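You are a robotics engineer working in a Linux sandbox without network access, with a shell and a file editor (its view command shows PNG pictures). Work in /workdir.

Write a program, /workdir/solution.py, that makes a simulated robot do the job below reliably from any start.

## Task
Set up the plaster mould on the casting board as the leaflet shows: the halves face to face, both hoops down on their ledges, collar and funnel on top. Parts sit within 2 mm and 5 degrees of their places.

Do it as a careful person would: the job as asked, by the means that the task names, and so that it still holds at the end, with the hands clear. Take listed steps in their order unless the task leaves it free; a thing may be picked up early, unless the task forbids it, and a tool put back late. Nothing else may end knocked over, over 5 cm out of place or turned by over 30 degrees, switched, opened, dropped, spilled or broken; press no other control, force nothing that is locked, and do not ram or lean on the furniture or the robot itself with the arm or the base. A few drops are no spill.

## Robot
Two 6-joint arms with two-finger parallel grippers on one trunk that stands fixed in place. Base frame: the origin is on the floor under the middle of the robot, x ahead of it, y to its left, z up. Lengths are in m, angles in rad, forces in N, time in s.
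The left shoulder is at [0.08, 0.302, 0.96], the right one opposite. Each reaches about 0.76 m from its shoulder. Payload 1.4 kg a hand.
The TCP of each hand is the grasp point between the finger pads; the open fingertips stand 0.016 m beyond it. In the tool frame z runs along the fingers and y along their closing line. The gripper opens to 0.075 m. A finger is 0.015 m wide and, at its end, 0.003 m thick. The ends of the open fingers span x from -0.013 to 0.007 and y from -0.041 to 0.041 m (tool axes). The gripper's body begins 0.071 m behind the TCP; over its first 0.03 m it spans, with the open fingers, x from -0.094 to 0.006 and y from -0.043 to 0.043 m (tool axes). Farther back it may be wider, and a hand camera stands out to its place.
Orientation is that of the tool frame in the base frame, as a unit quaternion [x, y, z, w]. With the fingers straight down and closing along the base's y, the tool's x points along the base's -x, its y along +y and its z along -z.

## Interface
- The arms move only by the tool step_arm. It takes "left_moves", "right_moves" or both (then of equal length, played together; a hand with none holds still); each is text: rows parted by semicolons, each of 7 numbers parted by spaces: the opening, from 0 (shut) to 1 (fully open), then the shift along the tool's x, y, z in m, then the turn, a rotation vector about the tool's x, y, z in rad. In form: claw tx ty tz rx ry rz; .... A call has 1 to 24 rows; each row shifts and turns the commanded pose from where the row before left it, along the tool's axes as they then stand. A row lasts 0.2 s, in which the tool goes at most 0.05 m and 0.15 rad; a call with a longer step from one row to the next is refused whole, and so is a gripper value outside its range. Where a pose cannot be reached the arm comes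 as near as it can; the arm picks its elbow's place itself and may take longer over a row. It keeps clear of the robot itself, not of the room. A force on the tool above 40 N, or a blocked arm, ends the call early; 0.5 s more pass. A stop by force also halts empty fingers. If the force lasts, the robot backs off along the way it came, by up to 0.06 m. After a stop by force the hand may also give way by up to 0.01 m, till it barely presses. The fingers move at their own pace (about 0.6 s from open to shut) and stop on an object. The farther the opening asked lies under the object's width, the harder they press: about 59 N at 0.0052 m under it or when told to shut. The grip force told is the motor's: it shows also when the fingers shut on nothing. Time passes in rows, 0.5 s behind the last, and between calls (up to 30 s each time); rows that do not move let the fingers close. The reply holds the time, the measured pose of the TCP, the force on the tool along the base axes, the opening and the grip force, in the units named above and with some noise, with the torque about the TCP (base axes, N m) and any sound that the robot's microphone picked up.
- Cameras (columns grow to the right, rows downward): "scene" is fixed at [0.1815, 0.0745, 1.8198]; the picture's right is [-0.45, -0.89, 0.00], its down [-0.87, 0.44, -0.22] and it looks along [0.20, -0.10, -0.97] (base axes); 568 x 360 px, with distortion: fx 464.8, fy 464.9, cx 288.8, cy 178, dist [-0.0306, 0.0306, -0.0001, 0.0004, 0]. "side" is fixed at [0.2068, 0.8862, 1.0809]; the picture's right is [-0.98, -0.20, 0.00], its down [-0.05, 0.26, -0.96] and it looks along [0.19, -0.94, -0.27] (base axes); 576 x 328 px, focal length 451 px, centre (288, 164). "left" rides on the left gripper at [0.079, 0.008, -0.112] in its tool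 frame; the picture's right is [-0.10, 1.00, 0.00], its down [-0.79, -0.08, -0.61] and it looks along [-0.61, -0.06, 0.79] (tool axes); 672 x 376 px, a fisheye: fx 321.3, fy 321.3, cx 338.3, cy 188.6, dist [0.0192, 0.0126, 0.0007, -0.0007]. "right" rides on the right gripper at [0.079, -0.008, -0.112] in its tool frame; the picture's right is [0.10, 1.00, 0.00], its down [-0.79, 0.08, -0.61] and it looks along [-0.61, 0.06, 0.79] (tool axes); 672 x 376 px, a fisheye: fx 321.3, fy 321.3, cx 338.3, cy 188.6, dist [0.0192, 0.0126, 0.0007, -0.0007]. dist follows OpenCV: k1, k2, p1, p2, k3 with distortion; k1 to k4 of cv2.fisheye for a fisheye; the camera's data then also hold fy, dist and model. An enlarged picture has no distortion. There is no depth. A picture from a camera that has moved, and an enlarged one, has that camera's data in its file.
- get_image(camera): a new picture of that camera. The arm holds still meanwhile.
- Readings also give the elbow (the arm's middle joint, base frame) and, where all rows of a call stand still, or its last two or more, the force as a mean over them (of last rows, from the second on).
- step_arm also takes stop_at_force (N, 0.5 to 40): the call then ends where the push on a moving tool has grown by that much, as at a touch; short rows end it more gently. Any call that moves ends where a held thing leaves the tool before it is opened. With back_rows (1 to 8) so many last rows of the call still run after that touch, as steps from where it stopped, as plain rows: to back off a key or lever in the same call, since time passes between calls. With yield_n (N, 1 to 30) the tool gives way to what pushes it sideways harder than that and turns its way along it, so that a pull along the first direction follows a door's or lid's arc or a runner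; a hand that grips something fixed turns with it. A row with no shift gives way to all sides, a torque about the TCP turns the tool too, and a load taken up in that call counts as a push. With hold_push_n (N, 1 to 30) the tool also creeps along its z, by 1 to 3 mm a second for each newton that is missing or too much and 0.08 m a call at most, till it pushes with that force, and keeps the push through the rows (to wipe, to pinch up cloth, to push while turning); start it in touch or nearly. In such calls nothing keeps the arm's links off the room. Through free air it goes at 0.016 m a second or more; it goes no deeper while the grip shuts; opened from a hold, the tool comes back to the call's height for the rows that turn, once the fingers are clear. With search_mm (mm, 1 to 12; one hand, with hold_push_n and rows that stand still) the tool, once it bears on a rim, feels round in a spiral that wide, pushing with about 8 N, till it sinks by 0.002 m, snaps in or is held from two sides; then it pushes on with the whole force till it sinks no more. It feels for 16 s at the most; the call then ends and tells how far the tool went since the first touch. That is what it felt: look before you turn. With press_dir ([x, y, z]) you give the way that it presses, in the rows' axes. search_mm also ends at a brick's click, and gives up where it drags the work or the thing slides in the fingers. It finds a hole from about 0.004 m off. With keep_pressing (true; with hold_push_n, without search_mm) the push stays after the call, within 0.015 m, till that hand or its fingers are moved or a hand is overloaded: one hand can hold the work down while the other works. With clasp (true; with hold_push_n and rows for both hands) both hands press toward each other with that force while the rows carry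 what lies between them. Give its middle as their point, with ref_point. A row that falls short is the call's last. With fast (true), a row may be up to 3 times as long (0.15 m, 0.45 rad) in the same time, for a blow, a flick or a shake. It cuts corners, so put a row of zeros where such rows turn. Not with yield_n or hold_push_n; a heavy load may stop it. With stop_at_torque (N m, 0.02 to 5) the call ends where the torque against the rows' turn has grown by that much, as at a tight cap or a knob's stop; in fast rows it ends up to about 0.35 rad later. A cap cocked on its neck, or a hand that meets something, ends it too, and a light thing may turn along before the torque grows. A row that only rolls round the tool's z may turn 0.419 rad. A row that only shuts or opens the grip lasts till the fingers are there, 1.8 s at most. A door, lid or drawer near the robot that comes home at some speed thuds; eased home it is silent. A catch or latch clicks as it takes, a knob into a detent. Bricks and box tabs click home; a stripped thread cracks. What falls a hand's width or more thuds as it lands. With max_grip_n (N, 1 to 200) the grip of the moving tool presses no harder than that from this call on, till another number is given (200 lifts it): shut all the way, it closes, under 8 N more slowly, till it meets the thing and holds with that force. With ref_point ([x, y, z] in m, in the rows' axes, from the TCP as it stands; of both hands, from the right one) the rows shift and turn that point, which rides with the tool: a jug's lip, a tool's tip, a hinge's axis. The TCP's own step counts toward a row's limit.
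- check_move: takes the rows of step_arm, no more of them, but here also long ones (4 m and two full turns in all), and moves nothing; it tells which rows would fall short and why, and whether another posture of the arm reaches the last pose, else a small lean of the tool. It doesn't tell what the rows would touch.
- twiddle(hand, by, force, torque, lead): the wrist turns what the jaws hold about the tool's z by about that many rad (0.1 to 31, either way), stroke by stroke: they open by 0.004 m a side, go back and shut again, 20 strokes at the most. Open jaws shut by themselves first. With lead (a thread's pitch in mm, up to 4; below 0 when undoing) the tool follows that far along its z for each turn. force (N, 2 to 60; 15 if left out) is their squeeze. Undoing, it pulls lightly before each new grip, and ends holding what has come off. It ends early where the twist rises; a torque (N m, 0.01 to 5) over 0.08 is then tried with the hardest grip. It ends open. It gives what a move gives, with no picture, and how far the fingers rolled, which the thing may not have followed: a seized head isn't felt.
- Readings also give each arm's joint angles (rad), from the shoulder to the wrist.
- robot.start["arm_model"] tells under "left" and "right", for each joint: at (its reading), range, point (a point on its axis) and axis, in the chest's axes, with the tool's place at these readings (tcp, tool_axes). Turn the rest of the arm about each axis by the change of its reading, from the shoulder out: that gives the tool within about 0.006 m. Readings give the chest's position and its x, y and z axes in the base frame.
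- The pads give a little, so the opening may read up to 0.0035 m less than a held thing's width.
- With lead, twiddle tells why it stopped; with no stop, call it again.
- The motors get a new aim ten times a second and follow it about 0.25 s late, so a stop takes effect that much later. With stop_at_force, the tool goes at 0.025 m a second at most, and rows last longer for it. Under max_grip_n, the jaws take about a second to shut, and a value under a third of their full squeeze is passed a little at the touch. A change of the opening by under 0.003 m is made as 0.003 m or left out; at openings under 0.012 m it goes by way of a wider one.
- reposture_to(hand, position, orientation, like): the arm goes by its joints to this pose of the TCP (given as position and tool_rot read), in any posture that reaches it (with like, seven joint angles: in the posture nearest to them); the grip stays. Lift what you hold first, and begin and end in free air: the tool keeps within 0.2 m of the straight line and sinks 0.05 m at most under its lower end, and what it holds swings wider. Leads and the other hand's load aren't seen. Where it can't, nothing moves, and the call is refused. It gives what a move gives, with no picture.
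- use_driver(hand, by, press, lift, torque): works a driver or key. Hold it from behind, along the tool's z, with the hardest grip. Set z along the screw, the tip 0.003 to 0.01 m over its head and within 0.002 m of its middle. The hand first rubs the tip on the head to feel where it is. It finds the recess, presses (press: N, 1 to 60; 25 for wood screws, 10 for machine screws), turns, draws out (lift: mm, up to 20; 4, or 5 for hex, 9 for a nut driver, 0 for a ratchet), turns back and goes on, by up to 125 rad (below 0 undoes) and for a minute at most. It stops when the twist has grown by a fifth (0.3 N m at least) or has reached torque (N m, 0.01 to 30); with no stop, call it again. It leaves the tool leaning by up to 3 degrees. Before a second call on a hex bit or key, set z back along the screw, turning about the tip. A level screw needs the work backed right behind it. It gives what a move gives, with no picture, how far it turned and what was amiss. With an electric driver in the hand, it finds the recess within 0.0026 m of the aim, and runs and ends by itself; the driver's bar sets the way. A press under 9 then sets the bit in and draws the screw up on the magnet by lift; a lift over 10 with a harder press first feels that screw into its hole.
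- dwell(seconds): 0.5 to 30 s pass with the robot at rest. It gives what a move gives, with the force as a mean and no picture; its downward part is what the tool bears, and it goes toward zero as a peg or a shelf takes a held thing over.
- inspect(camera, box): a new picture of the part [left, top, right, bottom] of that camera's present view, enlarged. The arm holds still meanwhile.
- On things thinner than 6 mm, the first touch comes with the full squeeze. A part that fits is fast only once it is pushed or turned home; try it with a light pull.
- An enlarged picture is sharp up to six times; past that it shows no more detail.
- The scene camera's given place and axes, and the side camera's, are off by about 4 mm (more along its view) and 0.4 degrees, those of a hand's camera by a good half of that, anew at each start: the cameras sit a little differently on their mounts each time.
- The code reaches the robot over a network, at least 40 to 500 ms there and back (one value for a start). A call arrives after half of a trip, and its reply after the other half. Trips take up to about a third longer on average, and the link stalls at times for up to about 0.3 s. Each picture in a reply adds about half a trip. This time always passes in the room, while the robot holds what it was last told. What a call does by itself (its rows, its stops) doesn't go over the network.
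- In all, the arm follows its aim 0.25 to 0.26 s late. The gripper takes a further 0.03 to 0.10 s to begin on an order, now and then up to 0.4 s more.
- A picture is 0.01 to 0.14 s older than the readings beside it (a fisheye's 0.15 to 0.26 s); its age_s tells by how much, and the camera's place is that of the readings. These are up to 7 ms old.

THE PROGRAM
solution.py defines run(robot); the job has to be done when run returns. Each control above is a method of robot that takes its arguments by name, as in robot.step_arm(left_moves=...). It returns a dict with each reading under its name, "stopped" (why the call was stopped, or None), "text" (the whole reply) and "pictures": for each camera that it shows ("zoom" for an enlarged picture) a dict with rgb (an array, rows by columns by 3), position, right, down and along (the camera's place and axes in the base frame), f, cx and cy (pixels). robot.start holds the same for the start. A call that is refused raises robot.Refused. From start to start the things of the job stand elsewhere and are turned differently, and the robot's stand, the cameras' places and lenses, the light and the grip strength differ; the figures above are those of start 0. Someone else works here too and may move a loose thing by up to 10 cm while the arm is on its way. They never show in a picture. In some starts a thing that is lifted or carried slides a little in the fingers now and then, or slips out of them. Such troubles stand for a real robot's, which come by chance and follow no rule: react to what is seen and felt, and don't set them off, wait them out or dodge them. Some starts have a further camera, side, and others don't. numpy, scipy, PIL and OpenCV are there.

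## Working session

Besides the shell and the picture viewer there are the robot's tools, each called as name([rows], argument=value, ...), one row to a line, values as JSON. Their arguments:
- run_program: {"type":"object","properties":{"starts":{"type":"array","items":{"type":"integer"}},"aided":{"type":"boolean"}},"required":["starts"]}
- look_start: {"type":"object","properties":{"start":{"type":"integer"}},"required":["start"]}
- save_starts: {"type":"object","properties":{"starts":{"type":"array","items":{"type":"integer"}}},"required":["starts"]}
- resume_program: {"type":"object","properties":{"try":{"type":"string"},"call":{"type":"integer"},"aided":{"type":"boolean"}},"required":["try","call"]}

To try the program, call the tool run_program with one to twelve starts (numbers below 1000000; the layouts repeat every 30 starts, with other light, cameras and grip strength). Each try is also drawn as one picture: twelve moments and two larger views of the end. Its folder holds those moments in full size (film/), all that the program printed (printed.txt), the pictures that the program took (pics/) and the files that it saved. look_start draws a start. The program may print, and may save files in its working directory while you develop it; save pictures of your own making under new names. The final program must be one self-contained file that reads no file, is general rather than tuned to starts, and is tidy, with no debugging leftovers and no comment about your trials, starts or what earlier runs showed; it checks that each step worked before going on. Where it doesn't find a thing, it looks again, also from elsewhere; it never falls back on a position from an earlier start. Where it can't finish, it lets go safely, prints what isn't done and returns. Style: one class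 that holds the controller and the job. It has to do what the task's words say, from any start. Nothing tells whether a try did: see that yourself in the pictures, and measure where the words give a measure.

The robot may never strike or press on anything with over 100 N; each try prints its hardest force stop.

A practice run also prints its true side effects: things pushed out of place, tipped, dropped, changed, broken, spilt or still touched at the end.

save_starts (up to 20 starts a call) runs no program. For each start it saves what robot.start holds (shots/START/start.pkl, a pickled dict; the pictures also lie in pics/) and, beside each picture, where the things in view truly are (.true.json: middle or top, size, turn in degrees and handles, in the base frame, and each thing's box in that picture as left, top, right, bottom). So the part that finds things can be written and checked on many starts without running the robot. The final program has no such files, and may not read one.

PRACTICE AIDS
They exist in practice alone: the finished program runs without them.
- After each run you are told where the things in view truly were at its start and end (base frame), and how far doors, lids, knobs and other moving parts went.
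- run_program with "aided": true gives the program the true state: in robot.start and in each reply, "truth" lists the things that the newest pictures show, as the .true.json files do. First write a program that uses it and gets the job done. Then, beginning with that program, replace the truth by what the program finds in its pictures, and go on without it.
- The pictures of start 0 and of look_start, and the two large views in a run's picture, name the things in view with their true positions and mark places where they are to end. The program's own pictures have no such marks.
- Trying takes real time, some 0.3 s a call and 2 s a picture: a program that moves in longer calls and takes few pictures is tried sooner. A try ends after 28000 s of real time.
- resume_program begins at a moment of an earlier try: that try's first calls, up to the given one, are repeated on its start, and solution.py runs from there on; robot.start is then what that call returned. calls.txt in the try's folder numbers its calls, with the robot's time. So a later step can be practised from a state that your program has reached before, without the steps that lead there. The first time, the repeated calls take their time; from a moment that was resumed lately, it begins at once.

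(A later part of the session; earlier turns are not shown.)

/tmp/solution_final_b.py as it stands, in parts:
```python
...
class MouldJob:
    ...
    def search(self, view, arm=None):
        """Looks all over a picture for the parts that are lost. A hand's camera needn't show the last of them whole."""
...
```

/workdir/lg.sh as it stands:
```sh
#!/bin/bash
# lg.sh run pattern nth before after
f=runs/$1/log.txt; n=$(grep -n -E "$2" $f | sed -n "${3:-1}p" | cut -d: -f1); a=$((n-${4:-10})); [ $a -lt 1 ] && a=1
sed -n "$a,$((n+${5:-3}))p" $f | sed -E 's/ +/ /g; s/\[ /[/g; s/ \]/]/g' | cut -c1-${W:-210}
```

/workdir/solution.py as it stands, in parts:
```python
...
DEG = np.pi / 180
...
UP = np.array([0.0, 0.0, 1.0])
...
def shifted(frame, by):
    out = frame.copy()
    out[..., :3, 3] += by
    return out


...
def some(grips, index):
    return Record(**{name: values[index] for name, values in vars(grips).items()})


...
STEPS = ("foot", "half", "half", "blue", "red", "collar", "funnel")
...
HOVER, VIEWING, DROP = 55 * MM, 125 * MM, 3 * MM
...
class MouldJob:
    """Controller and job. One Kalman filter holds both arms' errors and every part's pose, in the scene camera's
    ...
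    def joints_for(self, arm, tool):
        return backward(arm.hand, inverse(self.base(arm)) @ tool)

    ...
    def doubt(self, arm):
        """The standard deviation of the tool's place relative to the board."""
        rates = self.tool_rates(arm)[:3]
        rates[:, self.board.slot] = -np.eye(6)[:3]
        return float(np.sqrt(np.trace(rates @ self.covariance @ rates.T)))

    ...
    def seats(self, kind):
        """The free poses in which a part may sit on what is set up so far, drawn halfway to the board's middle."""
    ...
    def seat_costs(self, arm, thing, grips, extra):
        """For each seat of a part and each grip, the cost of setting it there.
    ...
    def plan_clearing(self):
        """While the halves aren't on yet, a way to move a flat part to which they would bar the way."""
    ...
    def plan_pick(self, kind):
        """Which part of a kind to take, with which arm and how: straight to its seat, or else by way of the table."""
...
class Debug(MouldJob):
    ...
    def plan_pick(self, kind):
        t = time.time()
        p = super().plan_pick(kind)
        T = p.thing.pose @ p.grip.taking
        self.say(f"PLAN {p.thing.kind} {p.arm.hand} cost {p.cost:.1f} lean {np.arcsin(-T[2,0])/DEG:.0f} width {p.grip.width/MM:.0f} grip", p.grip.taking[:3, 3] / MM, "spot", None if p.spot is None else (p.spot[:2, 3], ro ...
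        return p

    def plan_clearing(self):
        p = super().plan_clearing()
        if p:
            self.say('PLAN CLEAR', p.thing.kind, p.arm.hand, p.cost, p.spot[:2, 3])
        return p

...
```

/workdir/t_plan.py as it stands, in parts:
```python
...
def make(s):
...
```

```bash
cd /workdir; cat replay.py | head -60; ls runs/061_start258 | head; wc -l runs/061_start258/calls.txt; head -c 1500 runs/061_start258/calls.txt; ls runs/061_start258/pics | wc -l
```

```text
import sys,pickle,json,glob,time,re,zlib
from solution import *
np.set_printoptions(suppress=True,linewidth=200,precision=2)
UN=np.array([MM]*3+[DEG]*3)
START=pickle.load(open('/workdir/shots/0/start.pkl','rb'))
def pic(f):
    j=json.load(open(f));j['rgb']=cv2.imread(f[:-4]+'png')[:,:,::-1];return j
class Replay(MouldJob):
    def __init__(self,run,n):
        super().__init__(Record(start=START))
        d='/workdir/runs/'+run
        s=pickle.loads(zlib.decompress(open(f'{d}/s{n:03d}.pkz','rb').read()))
        fresh=self.things
        self.arms,self.things,self.covariance,self.table,self.easel,self.clutter=(s[k] for k in ('arms','things','covariance','table','easel','clutter'))
        for t,f in zip(self.things,fresh):
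            t.shape=SHAPES[t.kind]
            for k,v in vars(f).items(): vars(t).setdefault(k,v)
        self.board,self.holder=self.things[:2];self.arm=[a for a in self.arms if a.hand==s['arm']][0]
        self.view=make_view(pic(sorted(glob.glob(d+'/pics/*_zoom.json'),key=lambda f:int(f.split('/')[-1].split('_')[0]))[n-1]));self.drawn=[];self.surveys=1
    def picture(self,camera,region): return self.view
    def come_to_rest(self,arm): pass
    def absorb(self,r):
        self.drawn.append(r.edges);super().absorb(r)
    def predicted(self,name):
        v=self.view;v.pose=self.eye(self.arm)
        b=[Record(shape=t.shape,pose=t.pose) for t in self.things if t.pose is not None];n=len(b)
        e=expected_edges(v,b+[Record(shape=hand_shape(self.arm.width,False),pose=self.tool(self.arm))]+self.scenery(),range(n))
        e.found=np.ones(len(e.pixels),bool);self.dump(name,[e])
    def dump(self,name,edges=None):
        im=np.ascontiguousarray(self.view.rgb[:,:,::-1].astype(np.uint8))
        for e in edges or self.drawn:
            for u,ok,o in zip(e.pixels,e.found,e.outline):
                cv2.circle(im,tuple(np.round(u*8).astype(int)),11,((0,200,0) if o else (255,120,0)) if ok else ((0,0,255) if o else (255,0,255)),-1,cv2.LINE_AA,3)
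        cv2.imwrite(name,im)
    def report(self,t0,h0):
        a=self.arm
        return ' '.join(['tool',str(gap(t0,self.tool(a))/UN)]+[f"{t.kind}{'*'*bool(t.arm)}:{t.count}/{t.support:.2f}" for t in self.things if t.pose is not None and t.count>=15]+(['slid',str(gap(h0,a.thing.in_hand)/UN)] if a.thing else []))
    def again(self):
        a=self.arm;t0,h0=self.tool(a),a.thing and a.thing.in_hand
        self.look(a);return self.report(t0,h0)
if __name__=='__main__':
    for n in sys.argv[2:]:
        j=Replay(sys.argv[1],int(n))
        if j.arm.mount is not None: j.predicted(f'/tmp/p{n}.png')
        print(n,j.again());j.dump(f'/tmp/f{n}.png')
calls.txt
film
film.png
pics
printed.txt
solution.py
1017 runs/061_start258/calls.txt
1 4.0 s step_arm
2 7.0 s step_arm
3 7.1 s inspect
4 7.8 s inspect
5 10.9 s inspect
6 13.1 s inspect
7 14.1 s inspect
8 16.1 s inspect
9 17.1 s inspect
10 17.7 s inspect
11 22.0 s step_arm
12 25.0 s step_arm
13 26.1 s dwell
14 26.2 s inspect
15 27.9 s step_arm
16 28.9 s dwell
17 29.1 s inspect
18 30.7 s step_arm
19 31.8 s dwell
20 31.9 s inspect
21 33.6 s step_arm
22 34.7 s dwell
23 34.9 s inspect
24 36.2 s step_arm
25 37.4 s step_arm
26 38.6 s step_arm
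27 40.0 s step_arm
28 41.1 s dwell
29 42.2 s dwell
30 42.3 s inspect
31 45.1 s step_arm
32 47.3 s step_arm
33 48.4 s dwell
34 48.5 s inspect
35 53.4 s step_arm
36 58.0 s step_arm
37 59.1 s dwell
38 59.2 s inspect
39 60.7 s step_arm
40 61.9 s step_arm
41 63.1 s step_arm
42 64.1 s step_arm
43 65.4 s step_arm
44 67.0 s step_arm
45 68.0 s step_arm
46 69.1 s dwell
47 69.2 s inspect
48 70.6 s step_arm
49 71.7 s step_arm
50 72.9 s step_arm
51 74.0 s dwell
52 74.2 s inspect
53 75.4 s step_arm
54 76.6 s step_arm
55 77.6 s step_arm
56 78.7 s dwell
57 78.8 s inspect
58 80.0 s step_arm
59 81.0 s step_arm
60 82.0 s step_arm
61 83.3 s step_arm
62 84.5 s step_arm
63 85.6 s dwell
64 85.7 s inspect
65 87.2 s step_arm
66 88.4 s step_arm
67 89.6 s step_arm
68 90.7 s dwell
69 90.8 s inspect
70 92.2 s step_arm
71 93.5 s step_arm
72 94.7 s step_arm
73 97.3 s step_arm
74 98.4 s dwell
75 98.5 s inspect
76 100.1 s step_arm
77 101.2 s dwell
78 101.4 s inspect
79 103.0 s step_arm
80 104.3 s step_arm
81 105.7 s step_arm
82 106.7 s step_arm
83 107.9 s step428
```

```bash
cd /workdir; cat > /tmp/lowstat.py <<'EOF'
import glob,re,numpy as np
rows=[];ab=[]
for f in sorted(glob.glob('runs/0[456]*/log.txt')):
    L=open(f).read().split('\n'); kind=None
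    for i,l in enumerate(L):
        m=re.search(r'PLACE (\w+)',l)
        if m: kind=m.group(1)
        if 'PLAN' in l or 'SET DOWN' in l: kind=None
        m=re.search(r'lower (\d+)->(-?\d+) (.*) \[.*j3 ([\d.]+)',l)
        if m and kind:
            s,e,j=int(m.group(1)),int(m.group(2)),float(m.group(4))
            st=[tuple(map(float,x.split())) for x in re.findall(r'\(([^)]*)\)',m.group(3))]
            free=e>2
            for x in st: rows.append((free,j,*x, kind in('blue','red')))
            if not free and st and st[-1][2]<-6: ab.append((f.split('/')[1],kind,j,st))
r=np.array(rows,float)
for free in (1,0):
    for lo,hi in ((0,.8),(.8,.9),(.9,1.0),(1,1.2),(1.2,1.5),(1.5,3)):
        x=r[(r[:,0]==free)&(r[:,1]>=lo)&(r[:,1]<hi)]
        if len(x): print(free,lo,hi,len(x),'z sd %.2f'%x[:,4].std(),'P(<-6) %.3f'%(x[:,4]<-6).mean(),'P(<-8) %.3f'%(x[:,4]<-8).mean(),'xy rms %.2f'%np.sqrt((x[:,2:4]**2).sum(1).mean()))
for a in ab: print(a)
EOF
python3 /tmp/lowstat.py
```

```text
1 0 0.8 123 z sd 3.50 P(<-6) 0.024 P(<-8) 0.008 xy rms 1.40
1 0.8 0.9 242 z sd 2.80 P(<-6) 0.012 P(<-8) 0.000 xy rms 1.33
1 0.9 1.0 384 z sd 2.19 P(<-6) 0.000 P(<-8) 0.000 xy rms 1.43
1 1 1.2 791 z sd 1.85 P(<-6) 0.000 P(<-8) 0.000 xy rms 1.31
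1 1.2 1.5 589 z sd 1.34 P(<-6) 0.000 P(<-8) 0.000 xy rms 1.15
1 1.5 3 281 z sd 1.09 P(<-6) 0.000 P(<-8) 0.000 xy rms 1.08
0 0 0.8 25 z sd 2.88 P(<-6) 0.160 P(<-8) 0.000 xy rms 1.29
0 0.8 0.9 143 z sd 3.21 P(<-6) 0.105 P(<-8) 0.007 xy rms 0.99
0 0.9 1.0 206 z sd 2.43 P(<-6) 0.019 P(<-8) 0.000 xy rms 1.23
0 1 1.2 698 z sd 1.91 P(<-6) 0.014 P(<-8) 0.001 xy rms 1.00
0 1.2 1.5 574 z sd 1.31 P(<-6) 0.000 P(<-8) 0.000 xy rms 0.79
0 1.5 3 239 z sd 1.19 P(<-6) 0.013 P(<-8) 0.000 xy rms 0.79
('040_start124', 'blue', 0.97, [(-2.1, 1.2, -1.6), (-2.3, 1.2, -7.0)])
('040_start132', 'blue', 1.16, [(-1.9, 0.8, -2.1), (-1.7, 0.6, -7.0)])
('040_start133', 'red', 0.86, [(-0.4, -0.0, -3.8), (-2.9, 0.4, -7.8)])
('040_start133', 'red', 0.83, [(-0.2, -0.1, -2.4), (-0.8, -0.0, -6.2)])
('042_start135', 'red', 0.76, [(-0.5, 0.5, -5.8), (-0.7, 0.6, -6.8)])
('042_start142', 'blue', 0.8, [(-0.2, -0.2, -0.5), (-1.4, 0.4, -6.4)])
('042_start142', 'blue', 0.8, [(-1.6, 0.4, -2.8), (-1.4, 0.2, -6.6)])
('042_start142', 'blue', 0.77, [(-1.7, 0.6, -7.1)])
('047_start137', 'blue', 1.54, [(-1.6, 1.0, -1.7), (-1.6, 0.9, -7.5)])
('048_start138', 'red', 0.82, [(-1.3, -1.5, -2.1), (-2.2, -0.2, -8.0)])
('048_start138', 'red', 0.81, [(0.7, -0.1, -0.3), (-0.1, 0.0, -6.1)])
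('048_start138', 'red', 0.83, [(-1.7, -0.7, -2.5), (-2.7, 2.0, -7.8)])
('048_start1607', 'funnel', 1.58, [(-1.4, 1.2, -2.5), (-1.5, 1.1, -6.3)])
('049_start148', 'blue', 0.86, [(-0.1, 1.1, -3.0), (-1.1, 1.6, -7.5)])
('049_start148', 'red', 0.76, [(-2.3, 1.9, -2.5), (-2.1, 2.2, -7.1)])
('049_start154', 'red', 0.87, [(-1.4, 1.1, -5.5), (-2.3, 1.7, -7.5)])
('049_start155', 'foot', 0.98, [(-2.7, -1.2, -6.7)])
('049_start155', 'red', 1.04, [(-2.2, -1.9, -4.8), (-1.6, -1.4, -6.1)])
('049_start156', 'blue', 0.95, [(-1.0, 0.9, -1.6), (-1.4, 0.5, -7.2)])
('050_start151', 'blue', 1.04, [(-2.8, 1.2, -2.4), (-2.4, 1.4, -6.4)])
('052_start160', 'red', 1.05, [(-2.4, -1.7, -2.0), (-2.5, -2.1, -6.2)])
('052_start161', 'blue', 1.08, [(-0.3, 1.1, -2.3), (-0.0, 0.6, -6.2)])
('052_start161', 'blue', 1.09, [(-1.6, 1.7, -4.5), (-2.0, 2.2, -8.2)])
('052_start168', 'blue', 0.83, [(-1.2, 0.4, -5.0), (-0.2, 0.9, -6.1)])
('052_start168', 'blue', 0.85, [(0.2, 0.5, -1.1), (0.2, 0.4, -7.2)])
('052_start168', 'blue', 0.85, [(-1.2, 0.0, -3.5), (-0.3, 1.1, -6.7)])
('054_start174', 'red', 0.78, [(-0.8, 0.4, -1.3), (-0.6, 0.5, -6.2)])
('054_start178', 'red', 0.8, [(-0.1, 0.7, -2.3), (-0.1, 0.9, -5.3), (0.1, 1.2, -11.4)])
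('055_start183', 'blue', 0.83, [(-0.7, 1.7, -1.7), (-1.8, 1.6, -7.3)])
('055_start186', 'blue', 0.98, [(-1.6, 1.2, -3.0), (-2.0, 1.8, -7.5)])
('055_start186', 'red', 1.02, [(-0.2, 0.9, -0.6), (-0.3, 0.8, -6.4)])
('055_start186', 'funnel', 1.13, [(-1.1, 0.5, -2.6), (-2.7, 1.8, -6.5)])
('055_start190', 'blue', 1.66, [(-0.6, -0.8, -1.2), (-1.3, -0.8, -6.6)])
('055_start190', 'red', 1.03, [(-1.4, -1.8, -2.6), (-1.2, -1.4, -6.3)])
('055_start191', 'funnel', 1.13, [(-1.7, -1.6, -3.7), (-2.5, -2.0, -6.3)])
('062_start258', 'blue', 0.88, [(1.1, 0.8, -1.9), (0.3, 0.7, -6.9)])
```

```bash
cd /workdir; cat > /tmp/lowstat2.py <<'EOF'
import glob,re,numpy as np
np.set_printoptions(precision=2,suppress=True)
ok=[];bad=[];oth=[]
for f in sorted(glob.glob('runs/0[456]*/log.txt')):
    L=open(f).read().split('\n'); kind=None; last=None
    for i,l in enumerate(L):
        m=re.search(r'PLACE (\w+)',l)
        if m: kind=m.group(1)
        if 'PLAN' in l or 'SET DOWN' in l: kind=None
        m=re.search(r'lower (\d+)->(-?\d+) (.*) \[.*j3 ([\d.]+)',l)
        if m and kind:
            s,e,j=int(m.group(1)),int(m.group(2)),float(m.group(4))
            st=[tuple(map(float,x.split())) for x in re.findall(r'\(([^)]*)\)',m.group(3))]
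            if e<=2 and st:
                if kind in('blue','red'):
                    (bad if st[-1][2]<-6 else ok).append((j,*st[0],*(st[1] if len(st)>1 else st[0])))
                elif kind!='funnel': oth.append((j,*st[0],*(st[1] if len(st)>1 else st[0])))
for n,a in (('ok',ok),('bad',bad),('other',oth)):
    a=np.array(a); print(n,len(a),a.mean(0),a.std(0))
ok,bad=np.array(ok),np.array(bad)
for lo,hi in ((0,.8),(.8,.9),(.9,1.0),(1,1.2),(1.2,1.5),(1.5,3)):
    print(lo,hi,((ok[:,0]>=lo)&(ok[:,0]<hi)).sum(),((bad[:,0]>=lo)&(bad[:,0]<hi)).sum())
for lo,hi in ((0,.5),(.5,1),(1,1.5),(1.5,2),(2,5)):
    f=lambda a:((np.hypot(a[:,1],a[:,2])>=lo)&(np.hypot(a[:,1],a[:,2])<hi)).sum()
    print('xy',lo,hi,f(ok),f(bad))
EOF
python3 /tmp/lowstat2.py; grep -n -E "PLACE blue" runs/052_start168/log.txt | head -3; W=200 ./lg.sh 052_start168 "PLACE blue" 1 0 45
```

```text
ok 163 [ 1.22 -0.07 -0.02 -0.13  0.06 -0.07  0.05] [0.25 0.54 0.46 1.74 0.48 0.38 1.73]
bad 32 [ 0.94 -1.03  0.35 -2.67 -1.32  0.62 -6.85] [0.2  0.92 1.   1.59 0.9  1.   0.66]
other 339 [ 1.19 -0.15  0.04 -0.18 -0.2   0.02 -0.52] [0.27 1.   0.72 1.75 0.89 0.6  1.63]
0 0.8 0 4
0.8 0.9 11 15
0.9 1.0 21 3
1 1.2 57 8
1.2 1.5 51 0
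1.5 3 23 2
xy 0 0.5 65 3
xy 0.5 1 73 6
xy 1 1.5 21 7
xy 1.5 2 4 7
xy 2 5 0 9
215:[ 601.5]  PLACE blue 0
226:[ 638.5]  PLACE blue 0
237:[ 670.1]  PLACE blue 0
[601.5] PLACE blue 0
[612.2] look#89 1.3s tool [0.22 0.27 -0.74 -0.03 0.02 -0.01] doubt 0.5 board:166/0.96 half:285/0.92 blue*:248/0.90 collar:91/0.97 funnel:17/0.85 slid [0.18 -0.06 -0.17 -0.05 0.14 0.05]
[614.4] settle 3.4 -> 1.7 in 1 [1.58 -0.6 0.52 -0.11 -0.19 -0.22]
[623.1] lower 78->38 (-1.1 -0.4 1.0) (0.8 -0.6 -0.3) (0.5 -0.1 1.4) (0.1 0.1 0.9) (1.2 -0.1 4.5) (0.3 -0.2 -2.7) [-0.1 0.04 0.07] j3 0.80
[624.4] look#90 1.3s tool [0.29 -0.08 0.25 -0.03 -0.07 -0.02] doubt 0.4 board:271/0.96 foot:34/0.92 half:47/0.94 half:242/0.88 blue*:125/0.90 collar:91/0.96 funnel:23/0.87 slid [-0.12 0. 0.25 0.02 -0.
[629.0] settle 1.2 -> 0.5 in 3 [-0.42 0.23 -0.07 -0.05 -0.21 0.19]
[630.3] look#91 1.1s tool [-0.03 0.02 0.25 -0.03 0.01 0.02] doubt 0.3 board:273/0.96 foot:35/0.92 half:46/0.93 half:243/0.87 blue*:126/0.91 collar:91/0.95 funnel:18/0.79 slid [-0.18 0.01 0.12 0.02 -0.
[634.3] lower 38->2 (-1.2 0.4 -5.0) (-0.2 0.9 -6.1) [0.28 0.13 0.1] j3 0.83
[634.3] TROUBLE the blue caught on its way down 
[634.3] ^^^ widths [0.058, 0.075] tool [[0.58, 0.17, 0.861], [0.215, -0.509, 1.073]]
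[638.5] look#92 1.2s tool [-0.96 -0.03 -1.33 0.04 0.25 -0.07] doubt 0.5 board:152/0.94 half:277/0.92 blue*:258/0.93 collar:91/0.97 funnel:32/0.86 slid [0.95 -0.02 -1.07 -0. 0.63 0.01]
[638.5] PLACE blue 0
[642.3] look#93 1.1s tool [0.65 0.15 0.77 -0.02 -0.22 -0.01] doubt 0.5 board:143/0.96 half:54/0.93 half:222/0.94 blue*:255/0.92 collar:91/0.97 slid [-0.09 -0.01 0.09 -0.01 -0.07 -0.]
[644.5] settle 6.3 -> 0.9 in 1 [-0.68 -0.43 -0.86 -0.23 0.02 0.03]
[654.5] lower 78->38 (-0.6 0.4 -4.7) (-1.6 -0.2 -4.8) (1.5 0.7 5.4) (-1.1 0.0 -1.8) (0.2 0.5 -1.0) (-1.1 -1.1 2.6) [-0.26 0.04 0.1] j3 0.80
[655.8] look#94 1.2s tool [0.76 0.29 0.2 -0.04 -0.13 0.08] doubt 0.3 board:289/0.96 foot:41/0.85 half:39/0.89 half:208/0.85 blue*:119/0.88 collar:92/0.96 slid [-0.2 -0. 0.42 0.01 -0.17 0.]
[660.7] settle 2.8 -> 1.0 in 3 [0.48 0.42 1.68 0.22 -0.34 0.5]
[662.0] look#95 1.2s tool [-0.03 0.23 0.34 -0. 0.02 0.06] doubt 0.3 board:281/0.97 foot:38/0.89 half:41/0.90 half:200/0.84 blue*:117/0.88 collar:92/0.92 funnel:20/0.85 slid [0.03 0. 0.06 0. -0.07 -0.]
[665.9] lower 38->2 (0.2 0.5 -1.1) (0.2 0.4 -7.2) [0.37 0.25 0.2] j3 0.85
[665.9] TROUBLE the blue caught on its way down 
[665.9] ^^^ widths [0.058, 0.075] tool [[0.58, 0.17, 0.862], [0.214, -0.509, 1.072]]
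[670.1] look#96 1.4s tool [-0.35 0.1 -0.89 0.02 0.13 -0.01] doubt 0.5 board:149/0.95 half:279/0.93 blue*:254/0.92 collar:92/0.97 funnel:33/0.86 slid [0.32 -0.01 -0.6 0. 0.37 0.]
[670.1] PLACE blue 0
[673.8] look#97 1.2s tool [0.15 0.12 0.18 -0. -0.06 -0.01] doubt 0.5 board:162/0.97 half:271/0.89 blue*:257/0.92 collar:91/0.97 funnel:24/0.89 slid [0.01 -0. -0.01 -0.01 -0.04 0.]
[673.8] settle 1.7 -> 1.7 in 0 [1.56 -0.38 -1.43 0.06 -0.14 0.]
[684.7] lower 78->38 (-1.6 0.1 -8.0) (-1.5 0.2 -2.6) (0.3 -0.1 0.1) (-0.3 -0.1 -5.4) (-0.5 0.4 0.4) (-0.7 -0.0 -3.2) [0.03 0.2 -0.] j3 0.81
[686.1] look#98 1.2s tool [0.49 -0.11 0.43 -0.04 -0.13 0.02] doubt 0.3 board:266/0.97 foot:45/0.91 half:45/0.93 half:279/0.90 blue*:116/0.89 collar:91/0.94 slid [-0.32 -0.01 0.52 0.01 -0.14 -0.]
[690.8] settle 2.3 -> 0.5 in 3 [-0.16 0.36 -0.49 0.07 -0.18 -0.09]
[692.1] look#99 1.2s tool [0.1 0.01 0.07 -0.02 -0.02 0.01] doubt 0.3 board:286/0.97 foot:51/0.90 half:44/0.93 half:258/0.88 blue*:120/0.90 collar:91/0.95 slid [-0.28 0. 0.27 0.01 -0.19 0.]
[696.0] lower 38->2 (-1.2 0.0 -3.5) (-0.3 1.1 -6.7) [0.35 0.2 -0.07] j3 0.85
[696.0] TROUBLE the blue caught on its way down 
[696.0] ^^^ widths [0.058, 0.075] tool [[0.58, 0.17, 0.861], [0.214, -0.509, 1.072]]
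[700.2] look#100 1.2s tool [-0.65 -0.04 -1.3 0.01 0.21 -0.04] doubt 0.5 board:159/0.97 half:247/0.92 blue*:260/0.93 collar:92/0.97 funnel:22/0.80 slid [0.41 -0. -0.57 -0.01 0.23 -0.]
[700.2] SET DOWN blue [0.525, 0.275] 120
[707.5] look#101 1.4s tool [0.49 0.17 0.47 0.02 -0.13 -0.01] doubt 1.0 board:18/0.61 half:19/0.80 half:46/0.89 blue*:292/0.94 red:265/0.98 collar:61/0.95 funnel:30/0.83 slid [-0.04 -0.01 0.03 0.01 -0.
[714.7] lower 30->4 (0.7 0.0 -1.3) (1.8 0.6 0.4) (-0.3 0.1 -0.2) (-1.1 -0.0 -0.8) [0.02 0.43 -0.03] j3 1.60
[714.7] settle 1.2 -> 1.2 in 0 [-1.09 -0.05 -0.77 0.02 0.43 -0.03]
[716.3] lower 4->-2 (0.2 0.3 -3.0) [0.03 0.05 -0.01] j3 1.60
[722.0] look#102 1.2s tool [0.34 -0.04 0.53 0.05 -0.07 0.01] doubt 0.8 board:146/0.78 foot:19/0.68 half:22/0.82 half:69/0.90 blue:510/0.94 red:285/0.97 collar:42/0.91 funnel:31/0.70
[722.0] PLAN blue left cost 4.9 lean 48 width 59 grip [5.95 -0. 20.35] spot None 0.1s
[725.9] look#103 1.2s tool [0.17 -0.05 -0.2 0.04 -0.03 -0.02] doubt 0.7 board:176/0.83 foot:21/0.36 half:19/0.80 half:91/0.94 blue:468/0.94 red:133/0.97 collar:77/0.94 funnel:36/0.81
[725.9] settle 2.1 -> 2.1 in 0 [-0.74 1.81 -1.6 -0.22 -0.1 0.3]
[730.2] look#104 1.2s tool [-0.32 0.01 -0.13 -0.05 0.06 0.01] doubt 0.7 board:101/0.79 foot:20/0.43 half:54/0.86 blue:499/0.96 red:132/0.95 collar:66/0.94 funnel:30/0.87
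[730.2] settle 0.7 -> 0.7 in 0 [-0.41 -0.5 -0.76 0.05 -0.09 -0.]
[737.0] lower 24->0 (-0.3 -0.2 0.3) (0.4 0.5 0.5) (2.5 0.4 2.3) (-0.8 0.2 -2.1) [0.09 0.23 -0.18] j3 1.61
[738.3] look#105 1.1s tool [0.08 0.1 -0.08 0.02 -0.01 0.01] doubt 0.7 board:62/0.46 foot:22/0.64 half:17/0.77 blue:338/0.95 red:114/0.96 collar:36/0.92 funnel:25/0.87
```

```bash
cd /workdir; cat src/d_shapes.py src/i_plan.py
```

```text
# ---------------------------------------------------------------- the kit (mm; origins at the middle of the underside)

def board_shape():
    solids = [box("board", -75, 75, -60, 60, 2.8, 20, 0.9)]
    for sx in (1, -1):
        for sy in (1, -1):
            for (x0, x1), (y0, y1) in (((49.3, 58), (12.5, 39)), ((30.5, 58), (30.3, 39))):
                solids.append(box("cleat", *sorted((sx * x0, sx * x1)), *sorted((sy * y0, sy * y1)), 19, 26, 0.35))
    return shape(solids)


def key(x, y, z):
    return solid("plaster", circle(x, y, 5, z), circle(x, y, 4.6, z + 2), circle(x, y, 2.6, z + 6))


def half_shape():
    """The parting face looks along -x; the other three sides step in at two ledges."""
    def level(inset, z):
        return ring(-24, 24 - inset, inset - 29, 29 - inset, z)
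    form = shape([solid("plaster", level(0, 0.4), level(0, 17.7)),
                  solid("plaster", level(3.1, 17.7), level(3.1, 50.4), level(4.7, 52)),
                  solid("plaster", level(6.1, 52), level(6.1, 78.4), level(7.7, 80)), key(4, 0, 80)])
    whole = (form.points[:, 0] > -23.9 * MM) | (np.abs(form.points[:, 1]) > 13 * MM)
    form.points, form.tangents = form.points[whole], form.tangents[whole]
    return form


def hoop_shape(paint, x, y, wall=2.85, top=13.8):
    form = shape([box(paint, -x, x, y - wall, y, 0.1, top), box(paint, -x, x, -y, wall - y, 0.1, top),
                  box(paint, x - wall, x, -y, y, 0.1, top), box(paint, -x, wall - x, -y, y, 0.1, top)])
    sharp = (np.abs(form.points[:, 0]) < (x - 1.5) * MM) | (np.abs(form.points[:, 1]) < (y - 1.5) * MM)
    form.points, form.tangents = form.points[sharp], form.tangents[sharp]
    return form


def funnel_shape(sides=24):
    """Stem, cone and a wall of staves round a core that stands for the shaded inside."""
    def level(radius, z):
        return circle(0, 0, radius, z, sides)
    wall = np.array([[level(25.9, 42), level(24.5, 42)], [level(26, 47.3), level(24.6, 48.4)]])
    return shape([solid("yellow", level(12.5, 13.6), level(25.8, 35.7), level(25.9, 42)),
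                  solid("yellow", level(6.8, 0), level(7.8, 1.7), level(7.8, 13.6)),
                  solid("hollow", level(24.5, 42), level(24.5, 46), edged=False)]
                 + [solid("yellow", *wall[:, [0, 0, 1, 1], [i - 1, i, i, i - 1]]) for i in range(sides)])


def easel_shape():
    x, y = EASEL_WIDTH / 2, EASEL_DEPTH
    return shape([solid("paper", ring(-x, x, 0, y + 5, 0), ring(-x, x, y, y + 5, EASEL_HEIGHT), edged=False)])


def trunk_shape():
    shoulders = [solid("unknown", circle(60, y, 55, 860), circle(60, y, 55, 1020), edged=False) for y in (-300, 300)]
    return shape([box("unknown", -80, 166, -438, 438, 800, 866, edged=False)] + shoulders)


SHAPES = {
    "board": board_shape(),
    "foot": shape([box("plaster", -48, 48, -29, 29, 1.7, 20)] + [key(x, y, 20) for x in (-32, 32) for y in (-14, 14)]),
    "half": half_shape(),
    "blue": hoop_shape("blue", 48.5, 29.55),
    "red": hoop_shape("red", 45.5, 26.5),
    "collar": shape([box("plaster", -42, 42, -23, 23, 0.7, 20)]),
    "funnel": funnel_shape(),
    "holder": shape([solid("table", circle(0, 0, 42, 0), circle(0, 0, 42, 21), edged=False)]),
    "easel": easel_shape(),
    "trunk": trunk_shape(),
    "hand": shape([box("unknown", -140, 115, -85, 85, -290, 20, edged=False)])}

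    # ------------------------------------------------------------ planning

    def placed(self, kind):
        return [thing.pose for thing in self.things if thing.placed and thing.kind == kind]

    def seats(self, kind):
        """The free poses in which a part may sit on what is set up so far, drawn halfway to the board's middle."""
        if kind == "foot":
            support = self.board.pose
        elif kind in ("half", "funnel"):
            support, = self.placed("foot" if kind == "half" else "collar")
        else:
            first, second = self.placed("half")
            support = nudged(first, gap(first, second @ pose(axes=turn(2, np.pi))) / 2)
        support = shifted(support, (self.board.pose - support)[:3, 3] * [0.5, 0.5, 0])
        seats = support @ pose(axes=turn(2, ROUND if kind == "funnel" else (0, np.pi))) @ pose(KIT[kind].seat)
        taken = self.placed(kind)
        return np.array([seat for seat in seats if all(size(gap(seat, other)[:3]) > 20 * MM for other in taken)])

    def grip_costs(self, arm, thing):
        """What each grip on a part costs in itself; more where this arm has failed with one like it."""
        grips = KIT[thing.kind].grips
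        apart = [np.linalg.norm((grips.holding - holding)[:, :3] * [0.04, 0.04, 0.04, 1], axis=(1, 2))
                 for hand, holding in thing.failures if hand == arm.hand]
        return grips.cost + sum(2 * np.exp(-(distances / 0.025) ** 2) for distances in apart)

    def present_grips(self, arm, turns):
        """The grip as it now is, for each of some turns of the held part about its own origin."""
        grips = joined(*[some(arm.grip, None)] * len(turns))
        grips.holding = turns @ inverse(arm.thing.in_hand)
        return grips

    def reach_costs(self, arm, tools, lift=HOVER * UP):
        """How awkward it is to hold the tool at these poses and above them; infinite where it can't be done."""
        low, high = self.joints_for(arm, tools), self.joints_for(arm, shifted(tools, lift))
        margin = np.minimum(self.margin(arm, low), self.margin(arm, high)) - min(2 * self.doubt(arm), 0.03)
        lean = np.arctan2(-tools[..., 2, 0], -tools[..., 2, 2])
        stretch = 1 / np.maximum(np.sin(low[..., 2] - 0.24), 0.1) ** 2 - 1
        slant = ((lean - 10 * DEG) / (30 * DEG)) ** 2 + (tools[..., 2, 1] / 0.25) ** 2
        costs = (0.07 / np.maximum(margin, 0.03)) ** 2 + slant + 0.4 * stretch
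        return np.where(margin > (0.0 if arm.thing else 0.03), costs, np.inf)

    def with_crowding(self, costs, arm, thing, tools, grips, lift=HOVER * UP, beside=(), most=None):
        """Adds to the lowest costs (a column a grip) that of what crowds the hand on its way down to these poses.

        It goes on to dearer ones until a fair choice is clear. A hand that holds the part may let it drop a little.
        """
        out, bodies, holding = np.full(costs.shape, np.inf), self.surroundings(thing) + [TRUNK], bool(arm.thing)
        near = [body for body in bodies if among(body, self.stack() + [self.holder])] + list(beside) + [TABLE_LEVEL]
        order = np.argsort(costs, axis=None)[:np.isfinite(costs).sum()][:most]
        while len(order) and np.isfinite(out).sum() < 30:
            chosen, order = np.unravel_index(order[:400], costs.shape), order[400:]
            batch, lifts = some(grips, chosen[-1]), np.broadcast_to(lift, (*costs.shape, 3))[chosen]
            sweep = pose(np.linspace(holding * DROP * UP, lifts, 4, axis=1)) @ tools[chosen][:, None]
            opened, shut = (carry(sweep, hand_points(width)[:, None]) for width in (batch.opening, batch.width))
            tight = np.minimum(*(clearance(points, HAND.radii, near, 5 * MM).min(1) for points in (opened, shut)))
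            loose = clearance(opened, HAND.radii, [body for body in bodies if not among(body, near)], 25 * MM).min(1)
            crowding = (8 * MM / np.maximum(loose, 2 * MM)) ** 2 + (1.5 * MM / np.maximum(tight, MM)) ** 2
            clear = np.minimum(tight - 1.5 * MM, loose - 3 * MM) > -1.5 * MM * holding
            out[chosen] = np.where(clear, costs[chosen] + crowding, np.inf)
        return out

    def hold_costs(self, arm, thing, tools, grips, extra, lift=HOVER * UP, **options):
        return self.with_crowding(extra + self.reach_costs(arm, tools, lift), arm, thing, tools, grips, lift, **options)

    def seat_costs(self, arm, thing, grips, extra):
        """For each seat of a part and each grip, the cost of setting it there.

        A first half must leave room for the second, and had better not stand between the second and the camera.
        """
        kit, seats = KIT[thing.kind], self.seats(thing.kind)

        def costs_at(seats, arm, grips, extra, second, **options):
            lifts = seats[..., None, :3, :3] @ way_in(kit.rise, second)
            hidden = second * (grips.holding[:, 0, 0] < -0.3)
            extra = np.where(grips.twist > 0, np.inf, extra + 2 * hidden)
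            return self.hold_costs(arm, thing, seats[..., None, :, :] @ grips.holding, grips, extra, lifts, **options)

        costs = costs_at(seats, arm, grips, extra, bool(self.placed(thing.kind)))
        for i, seat in enumerate(seats if thing.kind == "half" and len(seats) == 2 else ()):
            first = [Record(shape=thing.shape, pose=seat)]
            later = [costs_at(seats[1 - i], either, kit.grips, kit.grips.cost, True, beside=first, most=100)
                     for either in self.arms]
            costs[i] += min(30, np.min(later))
        return costs

    def free_spots(self, thing, rest):
        """Poses on the table with room all round for a part that rests in this way."""
        places = np.mgrid[0.2:0.6:0.025, -0.45:0.55:0.025, TABLE:TABLE + 1].reshape(3, -1).T
        places = places[self.inland(places) > 60 * MM]
        spots = pose(places[:, None], turn(2, yaws_of(thing.kind, rest, 15 * DEG))).reshape(-1, 4, 4) @ rest
        outline = thing.shape.points[carry(rest, thing.shape.points)[:, 2] < 22 * MM][::12]
        return spots[clearance(carry(spots, outline), 0, self.surroundings(thing)) > 22 * MM]

    def takes(self, thing):
        """For each arm, the grips on a part and what it costs to take it with each."""
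        grips = KIT[thing.kind].grips
        return [(arm, grips, self.hold_costs(arm, thing, thing.pose @ grips.taking, grips, self.grip_costs(arm, thing)))
                for arm in self.arms]

    def best_spots(self, thing, spots, stages):
        """Plans for a few of these spots at which some way (arm, grips, tool poses, costs) of each stage works."""
        def rough(arm, held, frames, costs):
            usable = np.argsort(costs)[:min(np.isfinite(costs).sum(), 1000)]
            hand = carry(spots[0] @ frames[usable], hand_points(held.opening[usable]))
            usable = usable[(hand[..., 2] - HAND.radii).min(-1) > TABLE - DROP * bool(arm.thing)]
            usable = usable[::len(usable) // 40 + 1]
            return (self.reach_costs(arm, spots[:, None] @ frames[usable]) + costs[usable]).min(1, initial=np.inf)

        def exact(spot, ways):
            options = [(arm, held, self.hold_costs(arm, thing, spot @ frames, held, costs, most=100))
                       for arm, held, frames, costs in ways]
            arm, held, costs = min(options, key=lambda option: option[2].min())
            return Record(arm=arm, thing=thing, grip=some(held, costs.argmin()), cost=costs.min(), spot=spot)

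        way = 4 * np.linalg.norm(spots[:, :3, 3] - thing.pose[:3, 3], axis=1) + 3 * (1 - spots[:, 2, 2])
        way += np.interp(self.inland(spots[:, :3, 3]), (60 * MM, 140 * MM), (4, 0))
        totals = way + sum(np.min([rough(*option) for option in ways], axis=0) for ways in stages)
        plans = []
        for i in np.argsort(totals)[:min(np.isfinite(totals).sum(), 300):3]:
            legs = [exact(spots[i], ways) for ways in stages]
            legs[0].cost = RELAY_COST + way[i] + sum(leg.cost for leg in legs)
            plans += legs[:int(np.isfinite(legs[0].cost))]
            if len(plans) == 5:
                break
        return plans

    def plan_relay(self, thing, takes, onward=True):
        """A place on the table to leave a part, if so wanted such that it can go on to its seat.

        It is left upright or as it last lay; the funnel can only lie. takes lists the ways to get it there: an arm,
        grips and what each grip has cost so far.
        """
        grips, rests, plans = KIT[thing.kind].grips, KIT[thing.kind].rests, []
        stages = [[(arm, held, held.holding, costs) for arm, held, costs in takes]]
        if onward:
            seatings = [self.seat_costs(arm, thing, grips, self.grip_costs(arm, thing)).min(0) for arm in self.arms]
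            stages.append([(arm, grips, grips.taking, costs) for arm, costs in zip(self.arms, seatings)])
        for rest in rests[1:] if thing.kind == "funnel" else rests[:1] + [thing.rest] * bool(tilt(thing.rest)):
            spots = self.free_spots(thing, rest)
            plans += self.best_spots(thing, spots, stages) if len(spots) else []
        return min(plans, key=lambda plan: plan.cost, default=None)

    def with_halves(self):
        """The job as it will stand with both halves on the foot."""
        later = copy(self)
        later.things = self.things + [Record(kind="half", shape=SHAPES["half"], pose=seat, arm=None, mounted=True,
                                             placed=True) for seat in self.seats("half")]
        return later

    def plan_clearing(self):
        """While the halves aren't on yet, a way to move a flat part to which they would bar the way."""
        if self.placed("foot") and not self.placed("half"):
            ahead = self.with_halves()
            for thing in (thing for thing in self.standing() if thing.kind in AFTER_HALVES):
                now, later = (min(costs.min() for _, _, costs in job.takes(thing)) for job in (self, ahead))
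                if later > now + RELAY_COST and (plan := ahead.plan_relay(thing, self.takes(thing))):
                    return plan
        return None

    def plan_pick(self, kind):
        """Which part of a kind to take, with which arm and how: straight to its seat, or else by way of the table."""
        grips, plans = KIT[kind].grips, []
        things = [t for t in self.things if t.kind == kind and not t.placed and t.pose is not None]
        things = [t for t in things if t.mounted] or things
        for thing, arm in product(things, self.arms):
            tools = thing.pose @ grips.taking
            costs = self.grip_costs(arm, thing) + self.reach_costs(arm, tools)
            costs = self.with_crowding(self.seat_costs(arm, thing, grips, costs).min(0), arm, thing, tools, grips)
            plans.append(Record(arm=arm, thing=thing, grip=some(grips, costs.argmin()), cost=costs.min(), spot=None))
        for thing in things if min(plan.cost for plan in plans) > 1.5 * RELAY_COST else ():
            plans += filter(None, [self.plan_relay(thing, self.takes(thing))])
        best = min(plans, key=lambda plan: plan.cost)
        if not np.isfinite(best.cost):
            for thing in things:
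                self.lose(thing)
            raise RuntimeError(f"no arm can bring the {kind} to its seat")
        return best
```

```bash
cd /workdir; cat t_plan.py; cat src/h_sight.py | sed -n 1,140p
```

```text
import sys,pickle,time,numpy as np
from solution import *
L=pickle.load(open('layouts.pkl','rb'))
KIND={'casting board':'board','plaster mould foot':'foot','plaster mould half':'half','blue mould hoop':'blue','red mould hoop':'red','plaster mould collar':'collar','yellow funnel':'funnel','funnel holder':'holder'}
def undist(p):
    K=np.array([[p['f'],0,p['cx']-.5],[0,p['fy'],p['cy']-.5],[0,0,1]])
    q=dict(p);q.update(rgb=cv2.undistort(p['rgb'],K,np.array(p['dist'])));return q
def make(s):
    st=pickle.load(open(f'shots/{s}/start.pkl','rb'));job=MouldJob(Record(start=st))
    v=make_view(undist(st['pictures']['scene']));lab=paint_labels(v);job.table=find_table(v,lab);job.easel=find_easel(v,lab)
    for t in L[s]:
        if 'leaflet' in t['name']: job.easel=Record(shape=SHAPES['easel'],pose=pose([*t['centre'][:2],TABLE],turn(2,t['yaw']*DEG))@pose([0,-.0965,0]))
        if t['name'] in KIND:
            th=next(x for x in job.things if x.kind==KIND[t['name']] and x.pose is None);th.pose=pose([*t['centre'][:2],t['foot_top_z'][0]],turn(2,t['yaw']*DEG))
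    for a in job.arms: a.read=a.aim=a.parking.copy()
    job.covariance*=0.02
    return job
def play(job,log=None):
    out=[]
    for kind in STEPS:
        while c:=job.plan_clearing():
            out.append(f'CLEAR {c.thing.kind} {c.arm.hand[0]}{c.cost:.0f} {c.spot[:2,3].round(3).tolist()}');c.thing.pose=c.spot
            if len(out)>9: break
        for k in range(3):
            try: p=job.plan_pick(kind)
            except RuntimeError as e:
                th=next(x for x in job.things if x.kind==kind and not x.placed);g=KIT[kind].grips
                tk=[round(job.hold_costs(a,th,th.pose@g.taking,g,g.cost).min(),1) for a in job.arms];gv=[round(job.seat_costs(a,th,g,g.cost).min(),1) for a in job.arms]
                out.append(f'**{kind} FAIL take{list(map(float,tk))} give{list(map(float,gv))}**');p=Record(thing=th,spot=None);i=0;break
            odd='' if p.grip.cost<4 else 'w' if p.grip.width<.01 else 'x' if p.grip.width<.043 else 's%d'%(size(gap(p.grip.taking,p.grip.holding)[3:])/DEG+.5) if p.grip.cost>=8 else ''
            out.append(f"{kind[:3]}{'>' if p.spot is not None else ' '}{p.arm.hand[0].upper()}{p.cost:.0f}/{np.arcsin(-p.grip.holding[2,0])/DEG:.0f}{odd}")
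            if p.spot is None: i=job.seat_costs(p.arm,p.thing,some(p.grip,None),0.)[:,0].argmin();break
            p.thing.pose=p.spot
        p.thing.pose=job.seats(kind)[i];p.thing.placed=p.thing.mounted=True
    return ' '.join(out)
if __name__=='__main__':
  for s in map(int,sys.argv[1:]):
    job=make(s);t0=time.time()
    print(s,play(job),f'{time.time()-t0:.0f}s',flush=True)

    # ------------------------------------------------------------ the filter

    def put(self, thing, frame, spread):
        """Gives a part a pose and a fresh uncertainty, cut loose from the rest of the filter."""
        thing.pose = frame
        if thing.arm:
            thing.in_hand = inverse(self.tool(thing.arm)) @ frame
        self.covariance[thing.slot] = self.covariance[:, thing.slot] = 0
        self.covariance[thing.slot, thing.slot] = np.diag(spread ** 2)

    def loosen(self, things, spread):
        """Allows for these parts having moved as one."""
        motion = np.zeros((len(self.covariance), 6))
        for thing in things:
            arm = thing.in_hand[:3, 3] - PAD_DEPTH * UP if thing.arm else thing.pose[:3, 3] - things[0].pose[:3, 3]
            motion[thing.slot] = lever(arm) * spread
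        self.covariance += motion @ motion.T

    def absorb(self, result):
        gain = self.covariance @ result.rates.T
        step = gain @ result.pull
        self.covariance -= gain @ result.firmness @ gain.T
        self.covariance = (self.covariance + self.covariance.T) / 2
        for arm in self.arms:
            arm.model += step[arm.slot]
        for thing in self.things:
            if thing.arm:
                thing.in_hand = nudged(thing.in_hand, step[thing.slot])
                thing.pose = self.tool(thing.arm) @ thing.in_hand
            elif thing.pose is not None:
                thing.pose = nudged(thing.pose, step[thing.slot])

    def stack(self):
        return [self.board] + [thing for thing in self.things if thing.mounted]

    def lost(self):
        return [thing for thing in self.things if thing.pose is None and not thing.mounted and thing is not self.holder]

    def lose(self, thing):
        """Gives up a part's pose; what is mounted on the board keeps its place on it."""
        for rider in self.stack()[1:] if thing is self.board and thing.pose is not None else []:
            rider.on_board, rider.pose = inverse(thing.pose) @ rider.pose, None
        thing.pose, thing.mounted, thing.placed = None, False, False

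    # ------------------------------------------------------------ measuring with the hands' cameras

    def picture(self, camera, region):
        return make_view(self.robot.inspect(camera=camera, box=[int(edge) for edge in region])["pictures"]["zoom"])

    def eye(self, arm):
        return self.tool(arm) @ nudged(arm.mount, arm.model[MOUNT])

    def scenery(self):
        return [self.table] + [self.easel] * bool(self.easel)

    def match(self, view, arm, subjects):
        """Fits some parts, or else the fingers, in a hand camera's picture; the filter gives the prior."""
        tool, tool_rates = self.tool(arm), self.tool_rates(arm)
        view.pose = self.eye(arm)
        eye_rates = lever(view.pose[:3, 3] - tool[:3, 3]) @ tool_rates
        eye_rates[:, arm.slot][:, MOUNT] = in_parent(tool)
        bodies = [Record(shape=hand_shape(arm.width, not subjects), pose=tool)]
        rates, free = [eye_rates, tool_rates], [0]
        for thing in subjects + [t for t in self.things if t.pose is not None and not among(t, subjects)]:
            traced = len(bodies) <= len(subjects)
            if traced or thing.arm is arm:
                free.append(len(bodies))
                rates.append(lever(thing.pose[:3, 3] - tool[:3, 3]) @ tool_rates * (thing.arm is arm))
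                rates[-1][:, thing.slot] = in_parent(tool) if thing.arm is arm else np.eye(6)
            bodies.append(Record(shape=thing.shape if traced else untraced(thing.shape), pose=thing.pose))
        rates = np.concatenate(rates)
        prior = rates @ self.covariance @ rates.T + np.diag(np.r_[np.zeros(6), np.tile(PICTURE_NOISE, len(free))] ** 2)
        radius = min(3 * pixel_spread(view, bodies[:len(subjects) + 1], prior), 130)
        radii = (15, 9, 5, 3) if radius > 45 else (9, 5, 3)
        result = fit(view, bodies + self.scenery(), free, prior, radii, coarse=int(radius) * (radius > 9))
        result.rates = rates
        return result

    def measure(self, view, arm, subjects):
        """Feeds the filter with those of the parts that show where they should; notes on each how well it showed."""
        while subjects:
            result = self.match(view, arm, subjects)
            for thing, count, support in zip(subjects, result.counts[1:], result.supports[1:]):
                thing.count, thing.support = count, support * (count >= 15)
            shown = [thing for thing in subjects if thing.count >= 15]
            if not shown:
                return
            worst = min(shown, key=lambda thing: thing.support)
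            if worst.support >= SEEN:
                return self.absorb(result)
            subjects = [thing for thing in shown if thing is not worst]

    def likeliest(self, view, arm, thing, guesses, spread):
        """That guess at a part's pose which suits the picture best, and its merit."""
        before, covariance, merits = thing.pose, self.covariance.copy(), []
        for guess in guesses:
            self.put(thing, guess, spread)
            merits.append(self.match(view, arm, [thing]).merits[1])
        self.put(thing, before, spread)
        self.covariance = covariance
        return guesses[np.argmax(merits)], max(merits)

    def reconsider(self, view, arm, thing, guesses, spread):
        """Where a part shows poorly, takes a guess at its pose instead if that suits the picture clearly better."""
        tracked = self.match(view, arm, [thing])
        if tracked.supports[1] >= 0.75:
            return False
        guess, merit = self.likeliest(view, arm, thing, guesses, spread)
        if merit <= max(tracked.merits[1], 10) + 8 + 0.15 * tracked.counts[1]:
            return False
        self.put(thing, guess, spread)
        return True

    def measure_load(self, view, arm):
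        """Measures the held part, and seeks it more widely if it may have slid or, like the funnel, sit askew."""
        thing = arm.thing
        spread = in_pads(5 * MM, 4 * DEG) + in_air(0.7 * MM, DEG) + in_air(0.005, 0.25) * arm.grip.twist
        spread += in_air(2 * MM, 2.5 * DEG) * (thing.kind == "funnel")
        self.loosen([thing], in_pads(0.5 * MM, 0.4 * DEG) + in_air(0.002, 0.05) * arm.grip.twist)
        pads = self.tool(arm) @ pose(PAD_DEPTH * UP)
        guesses = pads @ pose(axes=turn(1, np.array([0, -10, 10, -20, 20]) * DEG)) @ inverse(pads) @ thing.pose
        self.reconsider(view, arm, thing, guesses, spread)
        self.measure(view, arm, [thing])

    def measure_standing(self, view, arm):
        """Measures what stands in view; where none of it shows as expected, the arm is doubted first."""
        things = self.standing()
        for thing in things:
            self.loosen([thing], on_table(0.1 * MM, 0.08 * DEG))
        self.measure(view, arm, things)
        if sum(thing.count >= 30 for thing in things) > 1 and all(thing.support < SEEN for thing in things):
            passing = np.arange(arm.slot.start, arm.slot.stop)[PASSING]
            self.covariance[passing, passing] += (0.8 * DEG) ** 2
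            self.measure(view, arm, things)

    def look(self, arm):
        """Takes a picture with a hand's camera and measures the hand, what it holds and what stands in view."""
        self.come_to_rest(arm)
        view = self.picture(arm.hand, HAND_VIEW)
```

```bash
cd /workdir; cat > t_stretch.py <<'EOF'
import sys,re
import solution
from t_plan import *
W=float(sys.argv[1])
def reach_costs(self, arm, tools, lift=HOVER * UP):
    low, high = self.joints_for(arm, tools), self.joints_for(arm, shifted(tools, lift))
    margin = np.minimum(self.margin(arm, low), self.margin(arm, high)) - min(2 * self.doubt(arm), 0.03)
    lean = np.arctan2(-tools[..., 2, 0], -tools[..., 2, 2])
    stretch = 1 / np.maximum(np.sin(low[..., 2] - 0.24), 0.1) ** 2 - 1
    slant = ((lean - 10 * DEG) / (30 * DEG)) ** 2 + (tools[..., 2, 1] / 0.25) ** 2
    costs = (0.07 / np.maximum(margin, 0.03)) ** 2 + slant + W * stretch
    return np.where(margin > (0.0 if arm.thing else 0.03), costs, np.inf)
MouldJob.reach_costs=reach_costs
def play2(job):
    out=[]
    for kind in STEPS:
        while c:=job.plan_clearing():
            out.append('CLEAR');c.thing.pose=c.spot
            if len(out)>9: break
        for k in range(3):
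            p=job.plan_pick(kind)
            if p.spot is None:
                i=job.seat_costs(p.arm,p.thing,some(p.grip,None),0.)[:,0].argmin()
                j=job.joints_for(p.arm,job.seats(kind)[i]@p.grip.holding)
                out.append(f"{kind[:3]}{'>'*k}{p.arm.hand[0].upper()}{p.cost:.0f}/{np.arcsin(-p.grip.holding[2,0])/DEG:.0f}{'w'*(p.grip.width<.01)}/{j[2]:.2f}");break
            p.thing.pose=p.spot
        p.thing.pose=job.seats(kind)[i];p.thing.placed=p.thing.mounted=True
    return ' '.join(out)
for s in map(int,sys.argv[2:]):
    print(W,s,play2(make(s)),flush=True)
EOF
nproc; for w in 0.4 1.2; do (OMP_NUM_THREADS=1 python3 t_stretch.py $w 18 22 13 28 4 15 24 3 > /tmp/st_$w.txt 2>&1 &) ; done; sleep 100; cat /tmp/st_*.txt
```

```text
2
Traceback (most recent call last):
  File "/workdir/t_stretch.py", line 30, in <module>
    print(W,s,play2(make(s)),flush=True)
              ~~~~~^^^^^^^^^
  File "/workdir/t_stretch.py", line 25, in play2
    out.append(f"{kind[:3]}{'>'*k}{p.arm.hand[0].upper()}{p.cost:.0f}/{np.arcsin(-p.grip.holding[2,0])/DEG:.0f}{'w'*(p.grip.width<.01)}/{j[2]:.2f}");break
                                                                                                                ~~~^^~~~~~~~~~~~~~~~~~
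TypeError: can't multiply sequence by non-int of type 'numpy.bool'
Traceback (most recent call last):
  File "/workdir/t_stretch.py", line 30, in <module>
    print(W,s,play2(make(s)),flush=True)
              ~~~~~^^^^^^^^^
  File "/workdir/t_stretch.py", line 25, in play2
    out.append(f"{kind[:3]}{'>'*k}{p.arm.hand[0].upper()}{p.cost:.0f}/{np.arcsin(-p.grip.holding[2,0])/DEG:.0f}{'w'*(p.grip.width<.01)}/{j[2]:.2f}");break
                                                                                                                ~~~^^~~~~~~~~~~~~~~~~~
TypeError: can't multiply sequence by non-int of type 'numpy.bool'
```

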